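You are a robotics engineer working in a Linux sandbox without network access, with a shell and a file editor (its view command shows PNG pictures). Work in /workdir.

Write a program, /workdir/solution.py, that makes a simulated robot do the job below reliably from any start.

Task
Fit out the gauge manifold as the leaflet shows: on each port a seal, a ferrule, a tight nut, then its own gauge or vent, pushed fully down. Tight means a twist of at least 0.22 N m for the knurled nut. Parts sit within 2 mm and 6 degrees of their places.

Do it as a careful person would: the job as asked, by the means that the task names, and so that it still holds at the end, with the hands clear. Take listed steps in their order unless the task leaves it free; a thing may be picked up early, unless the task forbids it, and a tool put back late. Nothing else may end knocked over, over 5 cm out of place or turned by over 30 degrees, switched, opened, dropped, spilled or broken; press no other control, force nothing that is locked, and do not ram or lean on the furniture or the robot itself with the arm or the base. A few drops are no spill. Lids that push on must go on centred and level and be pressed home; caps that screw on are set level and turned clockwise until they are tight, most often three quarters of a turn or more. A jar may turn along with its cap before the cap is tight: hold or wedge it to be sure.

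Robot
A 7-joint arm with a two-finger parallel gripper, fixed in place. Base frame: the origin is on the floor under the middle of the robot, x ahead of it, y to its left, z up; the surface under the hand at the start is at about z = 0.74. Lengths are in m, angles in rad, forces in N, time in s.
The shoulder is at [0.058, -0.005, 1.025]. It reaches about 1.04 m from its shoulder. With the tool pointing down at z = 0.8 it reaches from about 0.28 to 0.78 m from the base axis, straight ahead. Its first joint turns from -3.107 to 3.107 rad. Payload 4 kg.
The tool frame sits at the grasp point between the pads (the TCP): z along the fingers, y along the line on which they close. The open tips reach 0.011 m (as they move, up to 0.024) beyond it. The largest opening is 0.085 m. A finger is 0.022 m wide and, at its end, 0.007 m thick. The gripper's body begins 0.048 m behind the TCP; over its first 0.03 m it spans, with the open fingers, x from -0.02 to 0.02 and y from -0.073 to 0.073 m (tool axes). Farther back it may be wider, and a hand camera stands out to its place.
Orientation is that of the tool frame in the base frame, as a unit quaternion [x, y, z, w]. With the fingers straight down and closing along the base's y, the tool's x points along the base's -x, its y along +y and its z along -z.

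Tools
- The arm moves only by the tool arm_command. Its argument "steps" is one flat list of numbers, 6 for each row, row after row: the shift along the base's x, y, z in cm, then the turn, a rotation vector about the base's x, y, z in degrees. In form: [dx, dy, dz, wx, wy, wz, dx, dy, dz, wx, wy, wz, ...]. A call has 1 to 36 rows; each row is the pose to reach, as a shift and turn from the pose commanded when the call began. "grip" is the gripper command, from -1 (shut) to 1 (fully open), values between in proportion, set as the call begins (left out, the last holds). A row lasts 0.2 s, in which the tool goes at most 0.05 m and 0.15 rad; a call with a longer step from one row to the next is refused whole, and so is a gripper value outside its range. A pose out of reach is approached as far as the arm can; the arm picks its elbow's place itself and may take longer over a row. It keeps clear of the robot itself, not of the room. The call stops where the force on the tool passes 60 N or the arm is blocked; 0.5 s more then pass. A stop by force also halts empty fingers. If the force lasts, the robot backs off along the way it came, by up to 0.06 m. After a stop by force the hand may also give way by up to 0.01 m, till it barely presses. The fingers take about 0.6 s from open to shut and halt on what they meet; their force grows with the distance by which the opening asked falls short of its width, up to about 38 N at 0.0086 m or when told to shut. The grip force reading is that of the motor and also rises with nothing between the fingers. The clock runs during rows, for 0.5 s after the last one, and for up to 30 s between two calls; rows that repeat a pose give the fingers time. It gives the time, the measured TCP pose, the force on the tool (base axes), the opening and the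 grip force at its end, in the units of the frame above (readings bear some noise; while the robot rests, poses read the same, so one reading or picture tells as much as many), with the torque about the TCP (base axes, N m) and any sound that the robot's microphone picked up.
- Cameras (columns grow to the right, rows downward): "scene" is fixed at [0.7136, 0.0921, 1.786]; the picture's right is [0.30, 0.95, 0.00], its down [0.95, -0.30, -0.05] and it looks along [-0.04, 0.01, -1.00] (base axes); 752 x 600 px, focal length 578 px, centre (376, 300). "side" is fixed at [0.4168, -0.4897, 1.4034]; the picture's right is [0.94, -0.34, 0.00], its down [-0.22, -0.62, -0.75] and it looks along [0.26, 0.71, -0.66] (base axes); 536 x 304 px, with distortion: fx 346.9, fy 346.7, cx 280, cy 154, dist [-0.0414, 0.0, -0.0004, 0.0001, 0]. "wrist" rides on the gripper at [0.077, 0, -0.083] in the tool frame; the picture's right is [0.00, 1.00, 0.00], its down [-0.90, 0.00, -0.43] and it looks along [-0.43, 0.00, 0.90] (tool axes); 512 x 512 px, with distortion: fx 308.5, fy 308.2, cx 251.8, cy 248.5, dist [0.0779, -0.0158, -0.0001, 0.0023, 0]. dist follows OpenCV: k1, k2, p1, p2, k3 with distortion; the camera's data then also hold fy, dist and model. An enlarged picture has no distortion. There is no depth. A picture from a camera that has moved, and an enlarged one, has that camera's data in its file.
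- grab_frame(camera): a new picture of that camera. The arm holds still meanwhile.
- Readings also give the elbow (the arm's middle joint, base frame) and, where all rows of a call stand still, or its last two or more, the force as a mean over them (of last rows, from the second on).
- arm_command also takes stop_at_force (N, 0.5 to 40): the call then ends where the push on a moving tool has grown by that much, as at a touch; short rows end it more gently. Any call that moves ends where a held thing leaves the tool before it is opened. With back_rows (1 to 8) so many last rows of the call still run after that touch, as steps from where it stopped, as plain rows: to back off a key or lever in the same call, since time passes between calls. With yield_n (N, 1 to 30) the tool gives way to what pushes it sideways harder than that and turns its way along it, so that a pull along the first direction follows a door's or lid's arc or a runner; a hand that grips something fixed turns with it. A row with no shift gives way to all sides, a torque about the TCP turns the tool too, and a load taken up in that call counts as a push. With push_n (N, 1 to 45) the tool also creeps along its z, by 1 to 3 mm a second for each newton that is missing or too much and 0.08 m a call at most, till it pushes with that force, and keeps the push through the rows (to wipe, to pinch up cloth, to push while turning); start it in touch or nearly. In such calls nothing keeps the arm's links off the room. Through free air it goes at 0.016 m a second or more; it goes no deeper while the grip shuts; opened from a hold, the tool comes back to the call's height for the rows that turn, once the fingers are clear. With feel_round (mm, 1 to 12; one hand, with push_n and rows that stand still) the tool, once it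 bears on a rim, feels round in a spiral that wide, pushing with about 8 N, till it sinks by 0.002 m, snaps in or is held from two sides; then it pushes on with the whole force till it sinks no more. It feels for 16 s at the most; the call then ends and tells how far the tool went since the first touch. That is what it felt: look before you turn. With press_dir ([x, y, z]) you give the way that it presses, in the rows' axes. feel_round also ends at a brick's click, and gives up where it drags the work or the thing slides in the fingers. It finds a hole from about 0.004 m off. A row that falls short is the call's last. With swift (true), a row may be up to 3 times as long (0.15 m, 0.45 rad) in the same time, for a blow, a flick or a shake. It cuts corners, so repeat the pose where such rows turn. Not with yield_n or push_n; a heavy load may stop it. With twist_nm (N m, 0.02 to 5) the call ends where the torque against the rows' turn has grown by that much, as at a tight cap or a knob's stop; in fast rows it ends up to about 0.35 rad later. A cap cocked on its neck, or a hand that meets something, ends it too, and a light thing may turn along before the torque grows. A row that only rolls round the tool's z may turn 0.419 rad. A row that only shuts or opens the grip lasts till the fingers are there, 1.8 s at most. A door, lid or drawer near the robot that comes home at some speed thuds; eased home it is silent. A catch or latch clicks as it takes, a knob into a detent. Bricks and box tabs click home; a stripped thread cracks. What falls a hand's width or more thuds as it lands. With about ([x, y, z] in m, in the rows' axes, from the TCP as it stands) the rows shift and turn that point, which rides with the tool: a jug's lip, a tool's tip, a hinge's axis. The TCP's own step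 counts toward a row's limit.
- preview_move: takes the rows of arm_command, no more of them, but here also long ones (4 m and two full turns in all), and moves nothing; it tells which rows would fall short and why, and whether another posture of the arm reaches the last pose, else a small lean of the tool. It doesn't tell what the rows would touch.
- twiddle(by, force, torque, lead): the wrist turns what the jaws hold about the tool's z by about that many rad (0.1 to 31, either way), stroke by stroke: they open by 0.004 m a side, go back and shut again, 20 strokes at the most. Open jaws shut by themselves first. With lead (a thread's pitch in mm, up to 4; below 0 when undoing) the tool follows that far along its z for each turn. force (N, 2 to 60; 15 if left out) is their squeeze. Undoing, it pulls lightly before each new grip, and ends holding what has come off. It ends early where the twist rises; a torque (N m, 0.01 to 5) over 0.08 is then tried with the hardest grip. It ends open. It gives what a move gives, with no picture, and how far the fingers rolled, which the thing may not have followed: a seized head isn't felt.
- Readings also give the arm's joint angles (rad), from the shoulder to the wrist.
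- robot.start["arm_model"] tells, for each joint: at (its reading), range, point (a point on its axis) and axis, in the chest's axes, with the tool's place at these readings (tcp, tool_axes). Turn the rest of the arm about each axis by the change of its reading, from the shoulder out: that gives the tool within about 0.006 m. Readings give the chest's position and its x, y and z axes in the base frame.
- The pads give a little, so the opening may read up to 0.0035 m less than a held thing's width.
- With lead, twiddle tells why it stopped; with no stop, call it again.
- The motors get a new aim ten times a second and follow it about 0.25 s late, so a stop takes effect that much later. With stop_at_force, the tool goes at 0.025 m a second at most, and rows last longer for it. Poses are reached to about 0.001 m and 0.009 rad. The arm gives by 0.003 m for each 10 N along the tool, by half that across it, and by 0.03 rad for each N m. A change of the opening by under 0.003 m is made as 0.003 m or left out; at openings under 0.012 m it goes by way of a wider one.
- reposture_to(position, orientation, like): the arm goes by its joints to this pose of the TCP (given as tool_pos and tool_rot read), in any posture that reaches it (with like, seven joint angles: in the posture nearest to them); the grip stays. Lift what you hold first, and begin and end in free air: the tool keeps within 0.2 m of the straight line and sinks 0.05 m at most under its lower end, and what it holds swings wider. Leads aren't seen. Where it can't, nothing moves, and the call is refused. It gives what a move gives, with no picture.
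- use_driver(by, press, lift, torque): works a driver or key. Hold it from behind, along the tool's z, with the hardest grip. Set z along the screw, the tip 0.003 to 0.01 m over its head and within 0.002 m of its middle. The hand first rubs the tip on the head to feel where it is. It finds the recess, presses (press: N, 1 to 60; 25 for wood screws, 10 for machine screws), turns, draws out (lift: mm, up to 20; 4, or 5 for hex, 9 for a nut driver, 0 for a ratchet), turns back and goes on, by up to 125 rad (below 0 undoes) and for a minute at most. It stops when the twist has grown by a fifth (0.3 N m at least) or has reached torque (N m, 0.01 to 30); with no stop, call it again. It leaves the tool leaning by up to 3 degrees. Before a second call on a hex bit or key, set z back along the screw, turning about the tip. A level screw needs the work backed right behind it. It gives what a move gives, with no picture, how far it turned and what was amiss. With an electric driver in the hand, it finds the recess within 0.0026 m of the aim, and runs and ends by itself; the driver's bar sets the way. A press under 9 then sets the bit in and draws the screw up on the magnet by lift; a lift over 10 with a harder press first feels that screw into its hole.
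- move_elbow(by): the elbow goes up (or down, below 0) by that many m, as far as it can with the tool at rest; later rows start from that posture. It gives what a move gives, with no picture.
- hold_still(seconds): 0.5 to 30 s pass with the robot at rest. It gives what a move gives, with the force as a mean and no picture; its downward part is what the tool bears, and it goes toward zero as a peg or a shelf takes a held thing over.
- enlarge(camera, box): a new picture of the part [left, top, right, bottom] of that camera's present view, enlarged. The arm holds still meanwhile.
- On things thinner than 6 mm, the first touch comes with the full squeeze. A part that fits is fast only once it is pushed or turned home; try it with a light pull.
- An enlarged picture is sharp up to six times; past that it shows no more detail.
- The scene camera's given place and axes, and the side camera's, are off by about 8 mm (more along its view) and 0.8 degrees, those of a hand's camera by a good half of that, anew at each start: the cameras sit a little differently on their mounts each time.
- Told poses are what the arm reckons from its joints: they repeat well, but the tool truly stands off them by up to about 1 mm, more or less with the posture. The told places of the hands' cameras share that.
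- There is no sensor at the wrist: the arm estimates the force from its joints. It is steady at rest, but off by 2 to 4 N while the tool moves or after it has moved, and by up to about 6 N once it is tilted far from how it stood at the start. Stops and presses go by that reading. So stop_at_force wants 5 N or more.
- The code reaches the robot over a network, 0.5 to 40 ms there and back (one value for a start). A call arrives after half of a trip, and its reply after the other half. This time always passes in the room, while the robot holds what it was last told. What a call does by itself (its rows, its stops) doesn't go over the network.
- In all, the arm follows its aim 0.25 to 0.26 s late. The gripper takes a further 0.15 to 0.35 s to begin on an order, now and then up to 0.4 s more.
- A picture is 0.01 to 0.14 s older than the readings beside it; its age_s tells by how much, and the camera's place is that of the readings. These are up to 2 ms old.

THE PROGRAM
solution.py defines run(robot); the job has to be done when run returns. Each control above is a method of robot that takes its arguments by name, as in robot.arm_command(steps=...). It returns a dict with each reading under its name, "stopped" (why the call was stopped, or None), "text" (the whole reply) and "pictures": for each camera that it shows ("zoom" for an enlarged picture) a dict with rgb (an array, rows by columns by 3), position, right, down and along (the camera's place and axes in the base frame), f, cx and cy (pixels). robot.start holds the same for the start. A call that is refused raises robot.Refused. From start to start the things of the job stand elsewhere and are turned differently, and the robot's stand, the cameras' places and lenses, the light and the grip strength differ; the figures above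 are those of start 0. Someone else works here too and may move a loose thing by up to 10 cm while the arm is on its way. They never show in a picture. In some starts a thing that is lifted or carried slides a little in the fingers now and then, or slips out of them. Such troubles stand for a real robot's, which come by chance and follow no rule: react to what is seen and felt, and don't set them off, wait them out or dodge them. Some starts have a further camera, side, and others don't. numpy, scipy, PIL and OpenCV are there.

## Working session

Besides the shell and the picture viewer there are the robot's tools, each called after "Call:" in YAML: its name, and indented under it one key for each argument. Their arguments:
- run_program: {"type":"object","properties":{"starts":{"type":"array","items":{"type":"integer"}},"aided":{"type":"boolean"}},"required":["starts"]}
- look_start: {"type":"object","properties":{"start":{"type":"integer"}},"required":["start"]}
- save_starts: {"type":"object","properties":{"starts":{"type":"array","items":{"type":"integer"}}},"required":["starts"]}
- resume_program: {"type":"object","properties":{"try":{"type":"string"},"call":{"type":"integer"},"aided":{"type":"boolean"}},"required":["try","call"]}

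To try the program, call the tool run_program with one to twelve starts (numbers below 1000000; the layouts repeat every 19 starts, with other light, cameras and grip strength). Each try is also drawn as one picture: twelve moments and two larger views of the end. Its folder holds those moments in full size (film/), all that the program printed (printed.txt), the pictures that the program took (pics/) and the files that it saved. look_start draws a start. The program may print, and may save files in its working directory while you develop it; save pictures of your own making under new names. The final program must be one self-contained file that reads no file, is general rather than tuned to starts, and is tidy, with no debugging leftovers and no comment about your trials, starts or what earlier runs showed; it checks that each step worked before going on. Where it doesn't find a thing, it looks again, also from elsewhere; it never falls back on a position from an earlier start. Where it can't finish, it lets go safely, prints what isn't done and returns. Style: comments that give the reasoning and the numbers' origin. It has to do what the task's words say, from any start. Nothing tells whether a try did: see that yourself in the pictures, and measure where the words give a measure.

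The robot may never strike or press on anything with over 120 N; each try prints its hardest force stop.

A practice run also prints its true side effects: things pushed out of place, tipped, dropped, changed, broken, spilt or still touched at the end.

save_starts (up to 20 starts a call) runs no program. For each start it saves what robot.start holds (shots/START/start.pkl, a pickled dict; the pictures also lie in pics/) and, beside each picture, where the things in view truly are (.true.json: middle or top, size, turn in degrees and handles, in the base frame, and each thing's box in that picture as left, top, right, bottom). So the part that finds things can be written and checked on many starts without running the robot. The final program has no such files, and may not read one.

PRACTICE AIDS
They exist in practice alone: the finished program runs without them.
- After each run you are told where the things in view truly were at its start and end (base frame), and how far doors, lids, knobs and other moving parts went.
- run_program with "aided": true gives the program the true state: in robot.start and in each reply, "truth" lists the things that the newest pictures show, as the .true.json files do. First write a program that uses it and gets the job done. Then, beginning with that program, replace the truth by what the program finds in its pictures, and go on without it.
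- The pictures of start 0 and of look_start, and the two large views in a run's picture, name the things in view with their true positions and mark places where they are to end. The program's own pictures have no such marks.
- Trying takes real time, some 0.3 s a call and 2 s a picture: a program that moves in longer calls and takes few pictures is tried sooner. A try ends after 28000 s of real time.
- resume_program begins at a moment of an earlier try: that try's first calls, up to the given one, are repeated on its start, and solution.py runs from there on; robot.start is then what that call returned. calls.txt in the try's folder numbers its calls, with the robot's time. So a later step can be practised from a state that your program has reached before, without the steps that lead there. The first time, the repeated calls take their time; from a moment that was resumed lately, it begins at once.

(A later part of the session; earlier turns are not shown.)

```bash
cd /workdir && cat dev/src/f_job*
```

```text
# --------------------------------------------------------------------------------------- job

TABLE = 0.74                   # as the task gives it; the calibration refines it
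TOUCH = 7                      # N; the force reading is off by up to 4 N in motion
# The height of each part's foot over its port's foot when it is home; the nut's is before it is turned.
SEAT = {SEAL: 13 * MM, FERRULE: 17 * MM, NUT: 17 * MM, **dict.fromkeys(GAUGES, 0.0)}
SEAL_DROP = 8 * MM             # the seal is let go with the tips just over the rim, and falls in
# At this opening the seal's own spring holds it, with 2 N; from 21 mm on it falls out. Squeezed much
# slimmer than the port's 20 mm bore, it would land on its two ends only, and might roll over.
SEAL_GRIP = 17.5 * MM
NUT_HOME = 12 * MM
TIGHTEN = "tightening"
STEPS = [(SEAL, FERRULE, NUT, TIGHTEN, gauge) for gauge in GAUGES]
PITCH = 1.4 * MM
PATIENCE = 7200                # s; no step is begun after that. The job takes a sixth of it.
# Views for the calibration: the first of two ports, distance, yaw and tilt in degrees.
CALIBRATION_VIEWS = ((2, 0.33, 0, 25), (2, 0.2, 0, 25), (2, 0.2, 90, 20), (1, 0.2, -90, 20), (1, 0.21, -30, 0),
                     (0, 0.2, 45, 40))
# Where a search looks, in the manifold's frame, and its yaw in degrees: each bit of mat shows twice.
SEARCH_VIEWS = ((0, -0.06, 0), (-0.25, 0.03, 0), (0.3, 0.03, 0), (0, 0.15, 0), (0.2, 0.28, 0), (-0.2, 0.28, 0),
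                (-0.15, -0.1, 60), (0.15, -0.1, -60), (0.42, -0.1, 0), (0.38, 0.25, 0), (0, 0.3, 0),
                (-0.36, 0.2, 0), (-0.38, -0.1, 0))


def name_of(step):
    return step if step is TIGHTEN else step.name


class Fitter:
    """Does the job, step by step. `held` is the part in the fingers, `hold` the tool's pose in its frame."""

    def __init__(self, robot):
        self.robot = robot
        self.arm = Arm(robot)
        self.bench = None
        self.held = self.hold = None
        self.done = set()     # (step, port), once it is checked
        self.missing = 0      # how many parts the last search left unaccounted for
        self.in_vain = []     # the place of each fallen ring that was not there, or could not be taken
        self.retreat = None   # while the hand is down at something: the two poses that lead back up

    # ---- getting about

    def spheres(self):
        return loaded(self.arm.width, self.held, self.hold)

    def go_home(self, azimuth):
        """Puts the elbow up, over the table's near edge, with the camera looking straight down."""
        place = np.append(SHOULDER[:2] + 0.45 * turn(UP * azimuth)[:2, 0], 1.1)
        self.arm.reposture(Pose(place, attitude(azimuth, 25 * DEG)))

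    def unwind(self, joints):
        """Goes home if the arm has wound up one of these joints; the elbow's usual swing is 1.1 rad."""
        arm = self.arm
        if np.abs(arm.joints - posture(arm.pose))[joints].max() > 1.3:
            log('unwind', arm.joints.round(2), posture(arm.pose).round(2)) #DEV
            arm.move(raised(arm.pose, self.spheres(), self.bench.table + 0.25))
            self.go_home(bearing(self.bench.manifold.p))

    def travel(self, goal, **options):
        """Goes to the goal over the top of everything, as low as leaves 15 mm of room."""
        arm, spheres = self.arm, self.spheres()
        for height in CRUISE + np.array([0, 0.03, 0.06, 0.1, 0.15, 0.2]):
            a, b = (raised(pose, spheres, self.bench.table + height - 2 * MM) for pose in (arm.pose, goal))
            across = [between(a, b, share) for share in np.linspace(0, 1, 30)]
            if (self.bench.clearance(np.array([pose(spheres[0]) for pose in across]), spheres[1]).min() > 15 * MM
                    and min(lowest(pose, spheres) for pose in across) > self.bench.table + CRUISE - 8 * MM):
                break
        else:
            raise Trouble("no free way")
        rows = rows_between(a, b, between)
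        if np.linalg.norm(a.p - arm.pose.p) > MM:
            rows = rows_between(arm.pose, a, straight) + rows
        if np.linalg.norm(b.p - goal.p) > MM:
            rows += rows_between(b, goal, straight)
        self.expect_free(arm.follow(rows, **options))
        log('travel', height, 'err', (arm.pose.p - goal.p) * 1000, 'q', arm.joints.round(2), posture(goal).round(2)) #DEV

    @staticmethod
    def expect_free(stopped):
        if stopped:
            raise Trouble(stopped)

    def descend(self, goal, slow=8 * MM, pace=MM, force=TOUCH):
        """Goes straight to the goal, the last stretch at `pace` a row; tells whether it touched."""
        arm = self.arm
        length = max(np.linalg.norm(goal.p - arm.pose.p), MM)
        left = np.append(np.arange(length - 3 * MM, slow, -3 * MM), np.arange(min(slow, length - pace), 0, -pace))
        stopped = arm.follow([straight(goal, arm.pose, rest / length) for rest in left] + [goal], stop_at_force=force)
        log('descend', (arm.pose.p - goal.p) * 1000, np.array(arm.reply['ft_force']), stopped or '') #DEV
        return stopped

    def bear_on(self, top, yaw):
        """Presses with the shut fingers where a top should be; gives how much higher they bear."""
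        goal = Pose(top + UP * tip_length(0), attitude(yaw))
        above = goal.shifted(UP * 0.04)
        self.travel(above, grip=-1)
        self.retreat = [above, raised(above, self.spheres(), self.bench.table + CRUISE)]
        self.descend(goal.shifted(-UP * 6 * MM), slow=0.024, pace=1.5 * MM, force=15)
        return self.arm.pose.p[2] - goal.p[2]

    # ---- finding things

    def view_from(self, target, distance, yaw, tilt):
        """Aims the camera at the target, with less tilt where the wrist would be too straight."""
        self.unwind(joints=[0])   # a view close to the base can swing the first joint half a turn round
        poses = [raised(camera_pose(target, distance, bearing(target) + yaw * DEG, (tilt - less) * DEG),
                        self.spheres(), self.bench.table + CRUISE) for less in range(0, 31, 5)]
        self.travel(next((pose for pose in poses if strain(pose) < 0.7), poses[0]))

    def look_about(self, point):
        """Aims a little short of the point, since the fingers hide the near part of the picture."""
        short = point - 0.04 * unit((point - SHOULDER) * [1, 1, 0])
        self.view_from(np.append(short[:2], self.bench.table), 0.34, 0, 22)
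        self.bench.update(self.arm.look())

    def find_bench(self):
        """The scene camera tells where to look first; the hand camera has the last word."""
        hint = find_manifold(View(self.robot.start["pictures"]["scene"]), TABLE)
        for azimuth in ([bearing(hint.p)] if hint else []) + list(np.array([0, -40, 40, -80, 80, -20, 20]) * DEG):
            self.go_home(azimuth)
            manifold = find_manifold(self.arm.look(), TABLE)
            if manifold:
                self.bench = Bench(manifold)
                return
        raise Trouble("the manifold is not to be seen")

    def calibrate(self):
        """Finds the camera's true place on the hand, and the manifold's, from the ports seen from
        several sides. Only bearings count: a ring's size is a poor measure of its distance."""
        shots = []
        for first, distance, yaw, tilt in CALIBRATION_VIEWS:
            rims = np.array(self.bench.ports) + UP * PORT.height
            self.view_from(rims[first:first + 2].mean(0), distance, yaw, tilt)
            shots += [(port, self.arm.look(rims[port], 0.034)) for port in (first, first + 1)]

        def sighting(port, view, x, step, count, depths):
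            view.camera = view.told * Pose(x[:3], turn(x[3:6]))
            foot = Pose.level(x[6:9], x[9])(PORT_FEET[port])
            u, v, ray = sight_lines(view, foot + UP * PORT.height)
            ways = [slide(u, step, count), slide(v, step, count), slide(ray, 6 * MM, depths)]
            pose, _ = fit_shape(view, PORT, Pose.level(foot), ways if depths else ways[:2])
            return port, view.told, view.camera.local(pose(UP * PORT.height)), np.array([u, v])

        def misses(x, table):   # in units of what is to be expected: 0.2 mm, and the task's 5 mm and 0.5 degrees
            rims = Pose.level(x[6:9], x[9])(PORT_FEET + UP * PORT.height)
            mount = Pose(x[:3], turn(x[3:6]))
            off = [across @ ((told * mount)(seen) - rims[port]) for port, told, seen, across in sightings]
            return np.concatenate([np.ravel(off) / (0.2 * MM), x[:3] / (5 * MM), x[3:6] / 0.008,
                                   [(x[8] - table) / (0.02 * MM)]])

        # The unknowns x are the camera's shift and turn, and the manifold's place and yaw.
        # The camera's height on the hand and the table's height pass for each other. The task gives
        # the latter roughly; a touch then gives it as the arm reckons it, which may be 1 mm off.
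        x = np.concatenate([self.arm.mount, self.bench.manifold.p, [self.bench.manifold.yaw]])
        for rough, search in ((True, (0.6 * MM, 28, 2)), (False, (0.3 * MM, 4, 0))):
            table = TABLE if rough else self.feel_table(Pose.level(x[6:9], x[9]))
            sightings = [sighting(port, view, x, *search) for port, view in shots]
            x = least_squares(misses, x, x_scale=MM, loss="soft_l1", args=[table]).x
        log('cal', (x * 1000).round(2), 'miss', (misses(x, table)[:-7] * 0.2).round(1)) #DEV
        self.arm.mount, self.bench = x[:6], Bench(Pose.level(x[6:9], x[9]))
        return np.median(np.abs(misses(x, table)[:-7])) < 2

    def feel_table(self, manifold):
        """The table's height, by a touch on the bar between the middle ports, closing along it."""
        top = manifold(UP * BAR_TOP)
        height = self.bear_on(top, bearing(top) + wrap(2 * (manifold.yaw + np.pi / 2 - bearing(top))) / 2)
        self.withdraw()
        self.arm.grip(FULL_OPENING)   # shut fingers hide the middle of the picture
        log('touch', height * 1000) #DEV
        return manifold.p[2] + height if abs(height) < 3 * MM else TABLE

    def survey(self):
        """Looks over the whole mat, for the furniture and the loose parts."""
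        bench, views = self.bench, []
        for y in (0, 0.1, -0.1):   # much is white and square, but only the seals' board has ridges
            self.view_from(bench.manifold([-0.25, y, 0]), 0.46, 0, 36)
            views.append(self.arm.look())
            board, _ = find_square(views[-1:], BOARD_LOOK, bench.manifold * Pose.level([-0.28, 0, 0]))
            board, score = fit_ridges(self.arm.look(board.p, 0.08), board)
            if score > CLEAR:
                bench.board = board
                break
        for x, distance, tilt in ((0, 0.5, 32), (0.3, 0.46, 36)):
            self.view_from(bench.manifold([x, 0, 0]), distance, 0, tilt)
            views.append(self.arm.look())
        rack, score = find_square(views[-2:], RACK_LOOK, bench.manifold * Pose.level([0.3, 0, 0]))
        bench.rack = rack if score > 0.4 else None
        log('rack', score, rack.p) #DEV
        leaflet, score = find_leaflet(views, bench.manifold * Pose.level([0, -0.22, 0], np.pi))
        bench.leaflet = leaflet if score > 0.4 else None
        log('leaflet', score, leaflet.p, leaflet.yaw / DEG) #DEV
        for view in views:
            bench.update(view)
        spots = bench.manifold(lattice(np.arange(-0.3, 0.4, 0.02), np.arange(0.08, 0.25, 0.02), [0]))
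        bench.spots = np.array([spot for spot in spots if 0.42 < gap(spot, SHOULDER) < 0.68
                                and any(view.share(MAT, spot + circle(0.06)).mean() > 0.8 for view in views)])

    def search(self):
        """Looks from one side after another till all parts are accounted for: one that is not seen
        is also an obstacle that is not seen."""
        bench = self.bench
        for x, y, yaw in SEARCH_VIEWS:
            if bench.missing():
                self.view_from(bench.manifold([x, y, 0]), 0.36, yaw, 22)
                view = self.arm.look()
                bench.update(view)
                for guess in bench.glimpses(view)[:2]:
                    if not bench.loose(guess.shape):
                        log('glimpse', guess.shape.name, guess.middle) #DEV
                        self.confirm(guess)
            for thing in (thing for shape in GAUGES for thing in bench.loose(shape) if thing.score < SURE):
                self.confirm(thing)
        for shape in RINGS:
            if shape in bench.missing():
                bench.things += self.find_stray(shape)
        self.missing = len(bench.missing())
        log('search', [s.name for s in bench.missing()], [(t.shape.name, t.middle) for t in bench.things if t.askew]) #DEV

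    def confirm(self, thing):
        """Finds a gauge anew from straight above: at a slant, a standing one can pass for one that
        lies with its stem in the same place. Where its colours don't stand out, its edges decide."""
        shape, bench = thing.shape, self.bench
        bench.things = [other for other in bench.things if other is not thing]
        self.look_about(thing.middle)
        if not bench.loose(shape):
            view = self.arm.look(thing.middle, 0.1)
            feet = [thing.pose.p] if thing.upright else [thing.pose.p, thing.middle]
            fits = [fit_shape(view, shape, resting(shape, foot, bench.table), sideways(MM, 30)) for foot in feet]
            if not thing.upright:
                fits.append(fit_shape(view, shape, thing.pose, on_table(MM, 6, 2 * DEG, 4)))
            pose, score = max(fits, key=lambda fit: fit[1])
            log('confirm', shape.name, thing.middle, thing.upright, [(p.p, round(float(s), 2)) for p, s in fits]) #DEV
            dbg(view, shape, pose, 1.0, thing.pose) #DEV
            if score > CLEAR and bench.clearance(part_corners(shape, pose)) > -8 * MM:   # a nut is round too
                bench.things.append(Thing(shape, pose))
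        for found in bench.loose(shape):
            found.score = max(found.score, SURE)

    def find_stray(self, shape):
        """A ring that lies askew is known only by its colour and size. Gives the first such patch
        that shows from two sides, or else any, in a list."""
        bench, earlier = self.bench, []
        for x, y, yaw in SEARCH_VIEWS:
            self.view_from(bench.manifold([x, y, 0]), 0.36, yaw, 22)
            strays = [stray for tile in self.arm.tiles() for stray in bench.strays(tile, shape)
                      if self.tries_at(stray.middle) < 2]
            for stray in strays:
                if any(gap(stray.middle, other.middle) < 0.015 for other in earlier):
                    return [stray]
            earlier += strays
        return earlier[:1]

    # ---- taking a part

    def seat(self, shape, port):
        return Pose.level(self.bench.ports[port] + UP * (SEAT[shape] + SEAL_DROP * (shape is SEAL)))

    def hover_over(self, shape, seat, ignore, near):
        """Goes over the part that is best taken (or the one `near` a point), and looks whether
        all is still as it was. Gives the plan for it."""
< truncated lines 264-558 >
...e tips feel for what it lies on; but open, they would pass a port's rim and shut on the port.
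        on_port = gap(thing.middle, np.array(self.bench.ports)).min() < PORT.radius
        self.descend(plan.pick.goal.shifted(-UP * (0 if on_port else 3.5 * MM)), slow=8 * MM)
        if MM < arm.grip(0) < shape.height + 2 * MM or -1.7 * MM < arm.width - shut_width(shape) < 5 * MM:
            self.held, self.hold = shape, plan.thing.pose.inverse() * plan.pick.goal
        else:
            log('pinch FAILED', arm.width) #DEV
            arm.grip(open_width(shape))
        log('pinch', arm.width, arm.reply['gripper_force'], np.array(arm.reply['ft_force'])) #DEV
        self.withdraw()
        return self.held is not None

    def lay_flat(self, seat, flip):
        """Sets the pinched ring on free mat. One that is held by its faces then stands on its side,
        and is pushed over; an upended nut is stood on its side for that."""
        arm, shape = self.arm, self.held
        by_faces = arm.width < shape.height + 2 * MM
        approach = self.approach(seat, [])
        self.travel(approach.hover)
        self.come_down(approach)
        self.descend(approach.goal, slow=0.02)
        arm.move(arm.pose.shifted(UP * MM))   # pressed on the table, a ring on its side shoots off when let go
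        middle, faces = seat(UP * shape.height / 2), arm.pose.R[:, 1]
        self.let_go()
        if flip or by_faces:
            self.topple(shape, middle, faces if by_faces else seat.axis)
        self.find_again(shape, middle)

    def drag(self, approach, shift):
        """Lowers the hooked tips till they bear, and draws them along; eased off, or a seal would shoot out."""
        log('drag', approach.goal.p, shift, approach.cost, approach.room) #DEV
        self.travel(approach.hover, grip=-1)
        self.come_down(approach)
        self.descend(approach.goal.shifted(-UP * 2 * MM), slow=0.012)
        above = approach.above.shifted(shift)
        self.retreat = [above, raised(above, self.spheres(), self.bench.table + CRUISE)]
        start = self.arm.pose.shifted(UP * 0.5 * MM)
        self.arm.follow([start, *rows_between(start, start.shifted(shift), straight, 5 * MM)], stop_at_force=20)
        log('dragged', (self.arm.pose.p - approach.goal.p - shift) * 1000, self.arm.reply['ft_force'], self.arm.reply['stopped']) #DEV
        self.withdraw()

    def find_again(self, shape, point):
        """Looks where a ring has just been left; if it does not show there lying flat, it is still askew."""
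        self.look_about(point)
        if all(gap(other.middle, point) > 0.06 for other in self.bench.loose(shape)):
            self.bench.things.append(Thing(shape, Pose.level([*point[:2], self.bench.table]), askew=True))

    def topple(self, shape, middle, way):
        """Pushes a ring that stands on its side over that way, at three quarters of its height."""
        behind = np.append(middle[:2] - 0.03 * way[:2], self.bench.table + 1.5 * shape.radius + tip_length(0))
        start = Pose(behind, attitude(bearing(middle)))
        self.travel(start.shifted(UP * 0.03), grip=-1)
        if not self.descend(start):
            self.arm.move(start.shifted(way * 0.04), 0.006)

    # ---- checking a port

    def inspect(self, shape, port):
        """Looks down on the port; tells whether the part is home there. A ring that lies askew
        counts as loose again."""
        bench = self.bench
        home = Pose.level(bench.ports[port] + UP * SEAT[shape])
        self.view_from(home(UP * shape.height), 0.19, 0, 20)
        view = self.arm.look(home(UP * shape.height), 0.04)
        pose = find_on_port(view, shape, home)
        dbg(view, shape, pose or home, 1.0, home) #DEV
        log('inspect', shape.name, pose and (pose.p - home.p) * 1000) #DEV
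        if pose and shape in GAUGES:
            return self.push_down(np.append(pose.p[:2], home.p[2] + shape.height))
        wrong_way_up = pose and shape is NUT and upended(view, pose)
        if pose and np.linalg.norm(pose.p - home.p) < 1.5 * MM and not wrong_way_up:
            return True
        print(f"Port {port + 1}, {shape.name}: not in its place")
        bench.fitted[port].remove(shape)
        if pose:
            on_rim = Pose.level(np.append(pose.p[:2], bench.ports[port][2] + PORT.height + MM))
            bench.things.append(Thing(shape, on_rim, askew=shape is SEAL or wrong_way_up))
        return False

    def push_down(self, top):
        """Pushes on a gauge; tells whether the fingers bear where its top should be."""
        height = self.bear_on(top, bearing(top))
        log('push', height * 1000) #DEV
        if height > 2 * MM:
            self.arm.feel_round(2 * MM, 30)
            height = self.arm.pose.p[2] - tip_length(0) - top[2]
            log('push felt', height * 1000, self.arm.reply['stopped']) #DEV
        self.withdraw()
        return abs(height) < 2 * MM

    # ---- the nuts

    def screw(self, stroke, angle):
        """Rolls the fingers round the nut by at least so many degrees, stroke by stroke."""
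        arm = self.arm
        every = 4 if stroke[0].axis[2] < -0.999 else 1   # a row that only rolls may turn 24 degrees
        forth = [pose.shifted(-UP * PITCH * i * STROKE_STEP / 360) for i, pose in enumerate(stroke)]
        for _ in range(0, angle, (len(stroke) - 1) * STROKE_STEP):
            arm.grip(0)
            self.expect_free(arm.follow(forth[::every] + forth[-1:]))
            log('stroke', (len(stroke) - 1) * STROKE_STEP, 'M', arm.reply["moment"][2], 'w', arm.width, arm.reply['gripper_force'], np.array(arm.reply['ft_force'])) #DEV
            arm.grip(open_width(NUT))
            self.expect_free(arm.follow(stroke[::-every] + stroke[:1]))

    def nut_height(self, home):
        """How far the nut stands over its place; the camera sees it at a slant between the fingers."""
        view = self.arm.look(home(UP * NUT.height), 0.034)
        pose, score = fit_shape(view, NUT, home, [slide(UP, 0.5 * MM, 16), slide(self.arm.pose.R[:, 1], 0.4 * MM, 3)])
        log('nut height', (pose.p - home.p) * 1000, score, [(t['centre'][2], t['yaw']) for t in REC.last.get('truth') or [] if 'nut' in t['name'] and gap(np.array(t['centre']), home.p) < 0.01]) #DEV
        dbg(view, NUT, pose, 1.0, home) #DEV
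        if score < CLEAR:
            raise Trouble("the nut is not on its port")
        return pose.p[2] - home.p[2]

    def tighten(self, port):
        """The nut runs down by 4.5 mm in four turns. The twist that the arm reads is too noisy to
        stop by, but under the hardest grip the pads slip only at 0.3 to 0.6 N m. So the nut is
        tight when it is down and 400 degrees more, worth 1.5 mm, have hardly sunk it."""
        arm, bench = self.arm, self.bench
        home = Pose.level(bench.ports[port] + UP * NUT_HOME)
        stroke = nut_stroke(bench, home.p, [port])
        if stroke is None:
            self.make_room(lambda ignore: nut_stroke(bench, home.p, [port, *ignore]), [home.p])
            return False
        above = stroke[0].shifted(UP * straight_rise(NUT))
        hover = raised(above, self.spheres(), bench.table + CRUISE + 0.01)
        self.travel(hover, grip=arm.grip_value(open_width(NUT)))
        self.come_down(Approach(0, hover, above, stroke[0]))
        self.expect_free(self.descend(stroke[0], slow=0, force=12))
        heights = [self.nut_height(home)]
        for angle in (1600, 400, 400, 400, 400):
            self.screw(stroke, angle)
            heights.append(self.nut_height(home))
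            stalled = heights[-2] - heights[-1] < 0.6 * MM
            if stalled:
                break
        self.withdraw()
        log('tight', stalled and (heights[-1] < 3 * MM or heights[0] - heights[-1] > 3 * MM)) #DEV
        # The arm's own error can put all heights out by 2 mm.
        return stalled and (heights[-1] < 3 * MM or heights[0] - heights[-1] > 3 * MM)

    # ---- the whole

    def recover(self, set_down):
        """After trouble: gets clear, and looks what has become of things round about."""
        arm = self.arm
        if self.held and not self.holding():
            arm.grip(max(arm.width + 6 * MM, open_width(self.held)))
            self.held = None
        if self.retreat:
            with suppress(Trouble):
                self.withdraw()
        self.unwind(joints=range(7))
        if self.held and set_down:
            self.free_hand()
        if not self.held:
            self.look_about(arm.pose.p)

    def fetch(self, shape, port):
        """Takes the part for a port, or else does one thing that leads up to that."""
        bench, seat = self.bench, self.seat(shape, port)
        if len(bench.missing()) > self.missing or not bench.loose(shape):
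            self.search()
        for thing in bench.things:
            if thing.askew:
                return self.right(thing)
        if not bench.loose(shape):
            raise Lost(f"no loose {shape.name} is to be seen")
        things = bench.loose(shape)
        on_rim = any(gap(thing.middle, seat.p) < 0.02 for thing in things)   # then it has to be that one
        with suppress(NoRoom):
            return self.take(shape, seat, [port], near=seat.p if on_rim else None)
        for thing in things:   # it, or what seems to be in its way, may have been misjudged or moved
            self.look_about(thing.middle)
        things = bench.loose(shape)

        def plan(candidates, ignore):
            return best_plan(bench, candidates, seat, [port, *ignore], self.arm.pose)

        if (not things or plan(things, [])
                or self.make_room(lambda ignore: plan(things, ignore), [seat.p, *(thing.middle for thing in things)])
                or any(self.move_aside(thing, lambda moved: plan([moved], [thing])) for thing in things)):
            return
        if shape in RINGS:
            return self.doubt(things[0])
        if things[0].upright or not self.move_aside(things[0]):
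            self.doubt(things[0])
            raise NoRoom(f"there is no room to take the {shape.name}")

    def fit_part(self, shape, port):
        """One try at fitting a part; tells whether it is home."""
        bench = self.bench
        if self.held and (self.held is not shape or shape in bench.fitted[port]):
            self.free_hand()
        if self.held is None:
            # A part that has slipped out and is nowhere to be seen may have fallen onto the port.
            if shape not in bench.fitted[port] and shape in bench.missing():
                bench.fitted[port].append(shape)
            if shape in bench.fitted[port] and self.inspect(shape, port):
                return True
            if shape not in bench.fitted[port]:
                self.fetch(shape, port)
        if self.held:
            self.put(port)
            return self.inspect(shape, port)

    def do(self, step, port):
        """Tries a step till it has worked, if those before it on this port have."""
        earlier = STEPS[port][:STEPS[port].index(step)]
        due = (step, port) not in self.done and all((other, port) in self.done for other in earlier)
        if not due or self.arm.time > PATIENCE:
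            return
        log('=====', getattr(step, 'name', step), port); checkpoint(self) #DEV
        dead_ends = 0
        for tries in range(4 if step is TIGHTEN else 12):
            try:
                if self.tighten(port) if step is TIGHTEN else self.fit_part(step, port):
                    return self.done.add((step, port))
            except (Trouble, self.robot.Refused) as trouble:
                log('TROUBLE', trouble) #DEV
                print(f"Port {port + 1}, {name_of(step)}: {trouble}")
                # A part that twice fails to go in is set down, to be taken afresh.
                with suppress(Trouble, self.robot.Refused):
                    self.recover(set_down=tries % 2 or isinstance(trouble, NoRoom))
                dead_ends += isinstance(trouble, (Lost, NoRoom))
                if dead_ends == 3:
                    return

    def clear_ports(self):
        """A gauge that stands hard by a port would hinder the nut, and be boxed in by the other gauges."""
        for thing in [thing for shape in GAUGES for thing in self.bench.loose(shape) if thing.upright]:
            if gap(thing.middle, np.array(self.bench.ports)).min() < thing.shape.radius + 35 * MM:
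                try:
                    self.move_aside(thing)
                except (Trouble, self.robot.Refused) as trouble:
                    print(f"Setting the {thing.shape.name} aside: {trouble}")
                    self.recover(set_down=True)

    def next_gauge(self, ports):
        """First goes a gauge that the others would box in once they are fitted. Else the easiest
        does, which clears the way for the others."""
        def cost(bench, port):
            things = bench.loose(GAUGES[port])
            plan = things and best_plan(bench, things, self.seat(GAUGES[port], port), [port], self.arm.pose)
            return plan.cost if plan else np.inf

        def boxed_in(port):
            full = copy(self.bench)
            full.fitted, full.things = [[NUT, gauge] for gauge in GAUGES], full.loose(GAUGES[port])
            return cost(full, port) == np.inf

        return min(ports, key=lambda port: cost(self.bench, port) - 100 * boxed_in(port))

    def fit_out(self):
        ports = list(range(len(GAUGES)))
        for shape, port in itertools.product((SEAL, FERRULE), ports):
            self.do(shape, port)
        self.clear_ports()
        for port, step in itertools.product(ports, (NUT, TIGHTEN)):
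            self.do(step, port)
        while ports:
            port = self.next_gauge(ports)
            ports.remove(port)
            self.do(GAUGES[port], port)

    def work(self):
        if self.bench is None: #DEV1
            self.find_bench()
            if not any(self.calibrate() for _ in range(3)):
                raise Trouble("the ports are not seen clearly")
            self.survey()
            self.search()
        for _ in range(2):   # a step that has failed may work once others have cleared the way
            self.fit_out()

    def leave(self):
        """Empties the hand and takes it well clear."""
        if self.held:
            self.recover(set_down=True)
        if self.bench:
            self.travel(raised(self.arm.pose, self.spheres(), self.bench.table + 0.25))


def run(robot):
    fitter = Fitter(robot)
    if 'STATE' in globals(): restore(fitter) #DEV
    for stage in (fitter.work, fitter.leave):
        try:
            stage()
        except Exception as trouble:   # whatever it is, the hand still has to let go
            print("Stopped:", repr(trouble))
            _tb.print_exc() #DEV
    for port, steps in enumerate(STEPS):
        left = [name_of(step) for step in steps if (step, port) not in fitter.done]
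        if left:
            print(f"Not done on port {port + 1} from the end cap:", ", ".join(left))
```

```bash
cd /workdir && sed -n 260,562p dev/src/f_job.py
```

```text
    def hover_over(self, shape, seat, ignore, near):
        """Goes over the part that is best taken (or the one `near` a point), and looks whether
        all is still as it was. Gives the plan for it."""
        arm, bench = self.arm, self.bench
        for looks in range(6):
            things = [thing for thing in bench.loose(shape) if not thing.askew]
            if not things:
                break
            if near is not None:
                things = [min(things, key=lambda thing: gap(thing.middle, near))]
            plan = best_plan(bench, things, seat, ignore, arm.pose)
            if plan is None:
                raise NoRoom(f"there is no room to take the {shape.name}")
            log('plan', shape.name, plan.thing.middle, 'tilt', plan.tilt / DEG, 'higher', plan.higher * 1000, 'room', plan.pick.room * 1000, plan.put.room * 1000, 'cost', plan.cost) #DEV
            if looks and gap(plan.pick.hover.p, arm.pose.p) < 0.03:
                return plan
            self.travel(plan.pick.hover, grip=arm.grip_value(open_width(shape) + 0.02))
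            bench.update(arm.look())
            if shape in GAUGES and not looks and plan.thing in bench.things:   # it was not seen anew
                log('unseen', shape.name) #DEV
                self.confirm(plan.thing)
        raise Trouble(f"the {shape.name} does not stay where it is seen")

    def measure(self, thing):
        """Measures a loose part closely."""
        shape = thing.shape
        view = self.arm.look(thing.middle, shape.radius + shape.height / 2 + 0.008)
        ways = sideways(0.5 * MM, 10) if thing.upright else on_table(0.8 * MM, 5, 2 * DEG, 3)
        pose, score = fit_shape(view, shape, thing.pose, ways)
        log('measure', shape.name, pose.p, (pose.p - thing.pose.p) * 1000, score, fit_gauge(view, shape, pose, MM, 1)[1] if shape in GAUGES else '') #DEV
        dbg(view, shape, pose, 1.0, thing.pose) #DEV
        if score < CLEAR or (shape is NUT and upended(view, pose)):
            self.doubt(thing)
            raise Trouble(f"the {shape.name} does not lie as it seemed to")
        thing.pose = pose

    def doubt(self, thing):
        """A gauge is struck off, to be found anew. A ring counts as askew, unless its place turns out bare."""
        thing.askew = True
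        if thing.shape in GAUGES:
            self.bench.things.remove(thing)

    def take(self, shape, seat, ignore=(), near=None):
        """Picks a part up in such a way that it can be set down at `seat`."""
        arm = self.arm
        plan = self.hover_over(shape, seat, ignore, near)
        thing, pick = plan.thing, plan.pick
        hold = thing.pose.inverse() * pick.goal
        # A ring behind the manifold is measured from straight above, before the hand goes down.
        hidden = shape in RINGS and not self.bench.in_sight(thing, pick.above(CAMERA))
        if hidden:
            log('hidden') #DEV
            self.view_from(thing.middle, 0.19, 0, 20)
            self.measure(thing)
            self.travel(pick.hover)
        rows = rows_between(arm.pose, pick.hover, between) + rows_between(pick.hover, pick.above, straight, 0.025)
        self.expect_free(arm.follow(rows, grip=arm.grip_value(open_width(shape))))
        self.retreat = [pick.above, pick.hover]
        if not hidden:
            self.measure(thing)
        goal = thing.pose * hold
        above = self.retreat[0] = pick.above.shifted(goal.p - pick.goal.p)
        if self.descend(goal, slow=4 * MM) and np.linalg.norm(arm.pose.p - goal.p) > 2 * MM:
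            self.doubt(thing)
            raise Trouble(f"the fingers met something on the way to the {shape.name}")
        if shape is SEAL:   # the gripper misses its aim by up to 2 mm, and would put that right in mid-air
            arm.grip(arm.grip(SEAL_GRIP))
        else:
            arm.grip(shut_width(shape) - 9 * MM)   # 9 mm short gives the full force
        log('grip', arm.width, arm.reply['gripper_force'], np.array(arm.reply['ft_force'])) #DEV
        self.held, self.hold = shape, thing.pose.inverse() * arm.pose
        if not self.holding():
            self.doubt(thing)
            raise Trouble(f"the fingers missed the {shape.name}")
        self.bench.things.remove(thing)
        if gap(above.p, goal.p) > MM:
            arm.move(above, 2.5 * MM)
            log('drawn in', (arm.pose.p - above.p) * 1000, arm.reply['stopped']) #DEV
        self.withdraw()

    def holding(self):
        """The pads give by up to 3.5 mm. A seal shows only in the motor's force, which idles at 0.2 N."""
        if self.held is SEAL:
            return self.arm.width > 2 * SEAL.height and self.arm.squeeze > 0.45
        return self.held is not None and -4.5 * MM < self.arm.width - shut_width(self.held) < 2.5 * MM

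    def withdraw(self):
        """Goes back the way it came down."""
        (above, hover), self.retreat = self.retreat, None
        self.expect_free(self.arm.follow(rows_between(self.arm.pose, above, straight, 0.015)
                                         + rows_between(above, hover, straight, 0.03)))

    def check_hold(self):
        """Measures how the part sits in the fingers: it may have slid, or turned about their line."""
        arm, shape = self.arm, self.held
        if not self.holding():
            raise Trouble(f"the {shape.name} has slipped out")
        part = arm.pose * self.hold.inverse()
        view = arm.look(part(UP * shape.height / 2), shape.radius + shape.height / 2 + 0.01)
        across = arm.pose.R[:, 1]
        ahead = unit(np.cross(across, part.axis))
        centred = part.p - across * (across @ (part.p - arm.pose.p))
        part = Pose(centred, np.array([ahead, across, np.cross(ahead, across)]).T)
        _, up, ray = sight_lines(view, part(UP * shape.height))
        if shape is SEAL:   # it can't have slid far down without falling out
            stretch = np.array([1, arm.width / (2 * shape.radius), 1])
            ways = [slide(ahead, 0.4 * MM, 12), slide(across, 0.4 * MM, 3)]
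        else:
            stretch, ways = 1.0, [slide(up, 0.4 * MM, 18), slide(across, 0.4 * MM, 3), slide(ray, 2 * MM, 3)]
        pose, score = fit_shape(view, shape, part, ways, stretch)
        # Seen along its axis, a part looks much the same when it is pitched; that takes clear proof.
        pitched, better = fit_shape(view, shape, part, ways + [swing(across, 2.5 * DEG, 5)], stretch)
        log('hold', shape.name, 'w', arm.width, (part.local(pose.p) * 1000).round(2), score, '|', (part.local(pitched.p) * 1000).round(2), 'pitch', np.degrees(np.arcsin(pitched.axis @ ahead)), better, 'tilt', np.arcsin(arm.pose.R[2, 0]) / DEG, true_hold(shape, part)) #DEV
        if better > 1.15 * score:
            pose = pitched
        dbg(view, shape, pose, stretch, part) #DEV
        self.hold = pose.inverse() * arm.pose

    # ---- setting a part down

    def look_over(self, hover):
        """Stands back from a port, so that the camera looks down on it past the fingers."""
        back = hover.shifted(0.04 * unit(np.cross(hover.R[:, 1], UP)))
        self.travel(raised(back, self.spheres(), self.bench.table + CRUISE))

    def port_offset(self, port):
        """Where the port seems to be from here, less where it is: the arm's error in this posture."""
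        arm, fitted = self.arm, self.bench.fitted[port]
        shape = NUT if NUT in fitted else PORT
        known = Pose.level(self.bench.ports[port] + UP * NUT_HOME * (shape is NUT))
        view = arm.look(known(UP * shape.height), 0.03)
        view.cover(part_corners(self.held, arm.pose * self.hold.inverse()))
        if FERRULE in fitted and shape is PORT:
            view.cover(part_corners(FERRULE, self.seat(FERRULE, port)))
        pose, score = fit_shape(view, shape, known, sideways(0.4 * MM, 5))
        log('port', port, shape.name, (pose.p - known.p) * 1000, score) #DEV
        dbg(view, shape, pose, 1.0, known) #DEV
        if score < CLEAR and self.held in RINGS:   # a gauge in the hand may hide the port, but a ring never does
            fitted.append(self.held)
            raise NoRoom(f"a {self.held.name} seems to have fallen onto the port")
        return pose.p - known.p if score > CLEAR else np.zeros(3)

    def approach(self, seat, ignore):
        approach = best_approach(self.bench, Thing(self.held, seat), self.hold, ignore, self.arm.pose)
        if approach is None:
            raise NoRoom(f"there is no room to set the {self.held.name} down")
        return approach

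    def come_down(self, approach):
        arm = self.arm
        self.expect_free(arm.follow(rows_between(arm.pose, approach.hover, between)
                                    + rows_between(approach.hover, approach.above, straight, 0.02)))
        self.retreat = [approach.above, approach.hover]

    def let_go(self):
        """The fingers open a little first, and guide the part as it settles.
        The gripper makes a step of under 3 mm only by way of a wider opening."""
        self.arm.grip(self.arm.width + 3.5 * MM)
        self.arm.grip(open_width(self.held))
        self.held = None
        self.withdraw()

    def press_in(self, goal):
        """Lowers the held part to its place. A ring that lands on the rim stays 3 mm high, and then
        feels for the hole. A gauge need only be 10 mm into its nut: let go, it lines itself up."""
        arm, gauge = self.arm, self.held in GAUGES
        # Going on past its place by 3 mm, the arm's give presses it with 10 N.
        self.descend(goal.shifted(-UP * 3 * MM), slow=0.04 if gauge else 0.012, pace=1.5 * MM if gauge else MM)
        log('short', (arm.pose.p[2] - goal.p[2]) * 1000) #DEV
        allowed = (20 if gauge else 2.2) * MM
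        if self.holding() and arm.pose.p[2] - goal.p[2] > allowed:
            arm.feel_round(3 * MM, 10)
            log('feel', (arm.pose.p - goal.p) * 1000, arm.reply['stopped']) #DEV
        if not self.holding() or arm.pose.p[2] - goal.p[2] > allowed or gap(arm.pose.p, goal.p) > 5 * MM:
            raise Trouble(f"the {self.held.name} does not go in")

    def put(self, port):
        """Sets the held part on the port."""
        shape = self.held
        seat = self.seat(shape, port)
        self.look_over(self.approach(seat, [port]).hover)
        self.check_hold()
        seat = seat.shifted(self.port_offset(port))
        seat = seat.shifted(globals().get('OFFSET', np.zeros(3)) @ self.arm.pose.R.T) #DEV
        approach = self.approach(seat, [port])
        self.come_down(approach)
        if shape is SEAL:
            self.descend(approach.goal)
        else:
            self.press_in(approach.goal)
        self.bench.fitted[port].append(shape)
        self.let_go()

    def set_aside(self, seat):
        """Sets the held part down on the mat."""
        self.travel(self.approach(seat, []).hover)
        self.check_hold()
        approach = self.approach(seat, [])
        self.come_down(approach)
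        self.descend(approach.goal.shifted(-UP * MM))
        self.bench.things.append(Thing(self.held, seat))
        self.let_go()

    def free_hand(self):
        """Sets down what the hand holds, wherever there is room; a little high if the tips stand out."""
        for high, lying in itertools.product((0, 4 * MM, 10 * MM), (False, True)[:1 + (self.held in GAUGES)]):
            for seat in (seat.shifted(UP * high) for seat in self.bench.free_seats(self.held, lying)):
                if best_approach(self.bench, Thing(self.held, seat), self.hold, [], self.arm.pose):
                    return self.set_aside(seat)
        raise Trouble(f"there is no room to set the {self.held.name} down")

    def move_aside(self, thing, useful=lambda moved: True):
        """Moves a part to free mat, standing if it can be; tells whether there was a useful place."""
        for lying in (False, True)[:1 + (not thing.upright)]:
            for seat in self.bench.free_seats(thing.shape, lying):
                if (gap(seat.p, thing.pose.p) > 0.03 and best_plan(self.bench, [thing], seat, [], self.arm.pose)
                        and useful(Thing(thing.shape, seat))):
                    log('set aside', thing.shape.name, thing.middle, seat.p, lying) #DEV
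                    self.take(thing.shape, seat, near=thing.middle)
                    self.set_aside(seat)
                    return True

    def make_room(self, works, around):
        """Moves aside the one loose thing near these points without which `works(ignore)` holds."""
        def distance(thing):
            return min(gap(thing.middle, point) for point in around)

        near = sorted((thing for thing in self.bench.things if MM < distance(thing) < 0.2), key=distance)
        return any(works([thing]) and self.move_aside(thing) for thing in near)

    # ---- rings that have fallen

    def tries_at(self, point):
        return sum(gap(point, other) < 0.02 for other in self.in_vain)

    def examine(self, thing):
        """Looks straight down on a ring that is askew; gives it as it lies, and whether it is upended."""
        arm, bench, shape = self.arm, self.bench, thing.shape
        bench.things.remove(thing)
        self.view_from(thing.middle, 0.19, 0, 20)
        strays = [stray for stray in bench.strays(arm.look(thing.middle, 0.06), shape)
                  if gap(stray.middle, thing.middle) < 0.04]
        thing = min(strays, key=lambda stray: gap(stray.middle, thing.middle), default=thing)
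        if shape is NUT and not thing.steep:   # on the board or on a port it has no patch of its own, but edges
            view = arm.look(thing.middle, 0.04)
            if upended(view, thing.pose):
                return thing, True
            strays = strays or fit_shape(view, NUT, thing.pose, sideways(0.6 * MM, 10))[1] > CLEAR
        if not strays:
            self.in_vain.append(thing.middle)
            raise Trouble(f"there is no {shape.name} where one seemed to be")
        return thing, False

    def plan_righting(self, thing, flip, ignore=()):
        """A low and steep grasp, if need be 7 mm off the ring's middle, away from what it leans on.
        Gives the plan and the place where the ring is to go, or nothing."""
        offsets = circle(7 * MM, n=12)
        away = offsets[self.bench.clearance((thing.pose(UP * 0.01) + offsets)[:, None], ignore=ignore).argmax()]
        seats = self.bench.free_seats(thing.shape, lying=flip)[:8 if flip else 2]
        options = []
        for rise, offset, seat in itertools.product(np.arange(0, 16, 2) * MM, (0 * away, away), seats):
            cost = 0.5 * rise / MM + offset.any()
            if all(cost + 0.3 < total for total, *_ in options):
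                shifted = replace(thing, pose=thing.pose.shifted(UP * rise + offset))
                plan = best_plan(self.bench, [shifted], seat, ignore, self.arm.pose)
                options += [(cost + plan.cost, plan, seat)] if plan else []
                log('righting', thing.shape.name, thing.pose.p, 'steep', thing.steep, 'flip', flip, 'rise', rise * 1000, offset, 'tilt', plan.tilt / DEG, plan.higher, 'seat', seat.p, options[-1][0]) if plan else 0 #DEV
        return min(options, key=lambda option: option[0], default=())[1:]

    def right(self, thing):
        """Does one thing towards laying a fallen ring flat on free mat. A grasp that has failed is
        followed by a drag, and the other way about; after eight failures the ring is given up."""
        bench, shape = self.bench, thing.shape
        thing, flip = self.examine(thing)
        tries = self.tries_at(thing.middle)
        if tries >= 8:
            raise NoRoom(f"the fallen {shape.name} can't be got at")
        choice = self.plan_righting(thing, flip)
        low = thing.pose.p[2] < bench.table + 8 * MM   # on the mat or a bracket, it has no way to fall
        drag = low and (tries % 2 or not choice) and best_drag(bench, thing)
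        self.in_vain.append(thing.middle)
        if choice and not drag and self.pinch(thing, choice[0]):
            self.in_vain.pop()
            return self.lay_flat(choice[1], flip)
        if drag:
            self.drag(*drag)
            return self.find_again(shape, thing.middle + drag[1])
        bench.things.append(thing)
        if not choice and not self.make_room(lambda ignore: self.plan_righting(thing, flip, [thing, *ignore]),
                                             [thing.middle]):
            raise NoRoom(f"there is no room to take the fallen {shape.name}")

    def pinch(self, thing, plan):
        """Takes a ring as it lies, by its faces or across; tells whether the fingers have a proper hold."""
        arm, shape = self.arm, thing.shape
        self.travel(plan.pick.hover, grip=arm.grip_value(open_width(shape)))
        self.come_down(plan.pick)
        # The tips feel for what it lies on; but open, they would pass a port's rim and shut on the port.
        on_port = gap(thing.middle, np.array(self.bench.ports)).min() < PORT.radius
        self.descend(plan.pick.goal.shifted(-UP * (0 if on_port else 3.5 * MM)), slow=8 * MM)
        if MM < arm.grip(0) < shape.height + 2 * MM or -1.7 * MM < arm.width - shut_width(shape) < 5 * MM:
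            self.held, self.hold = shape, plan.thing.pose.inverse() * plan.pick.goal
```

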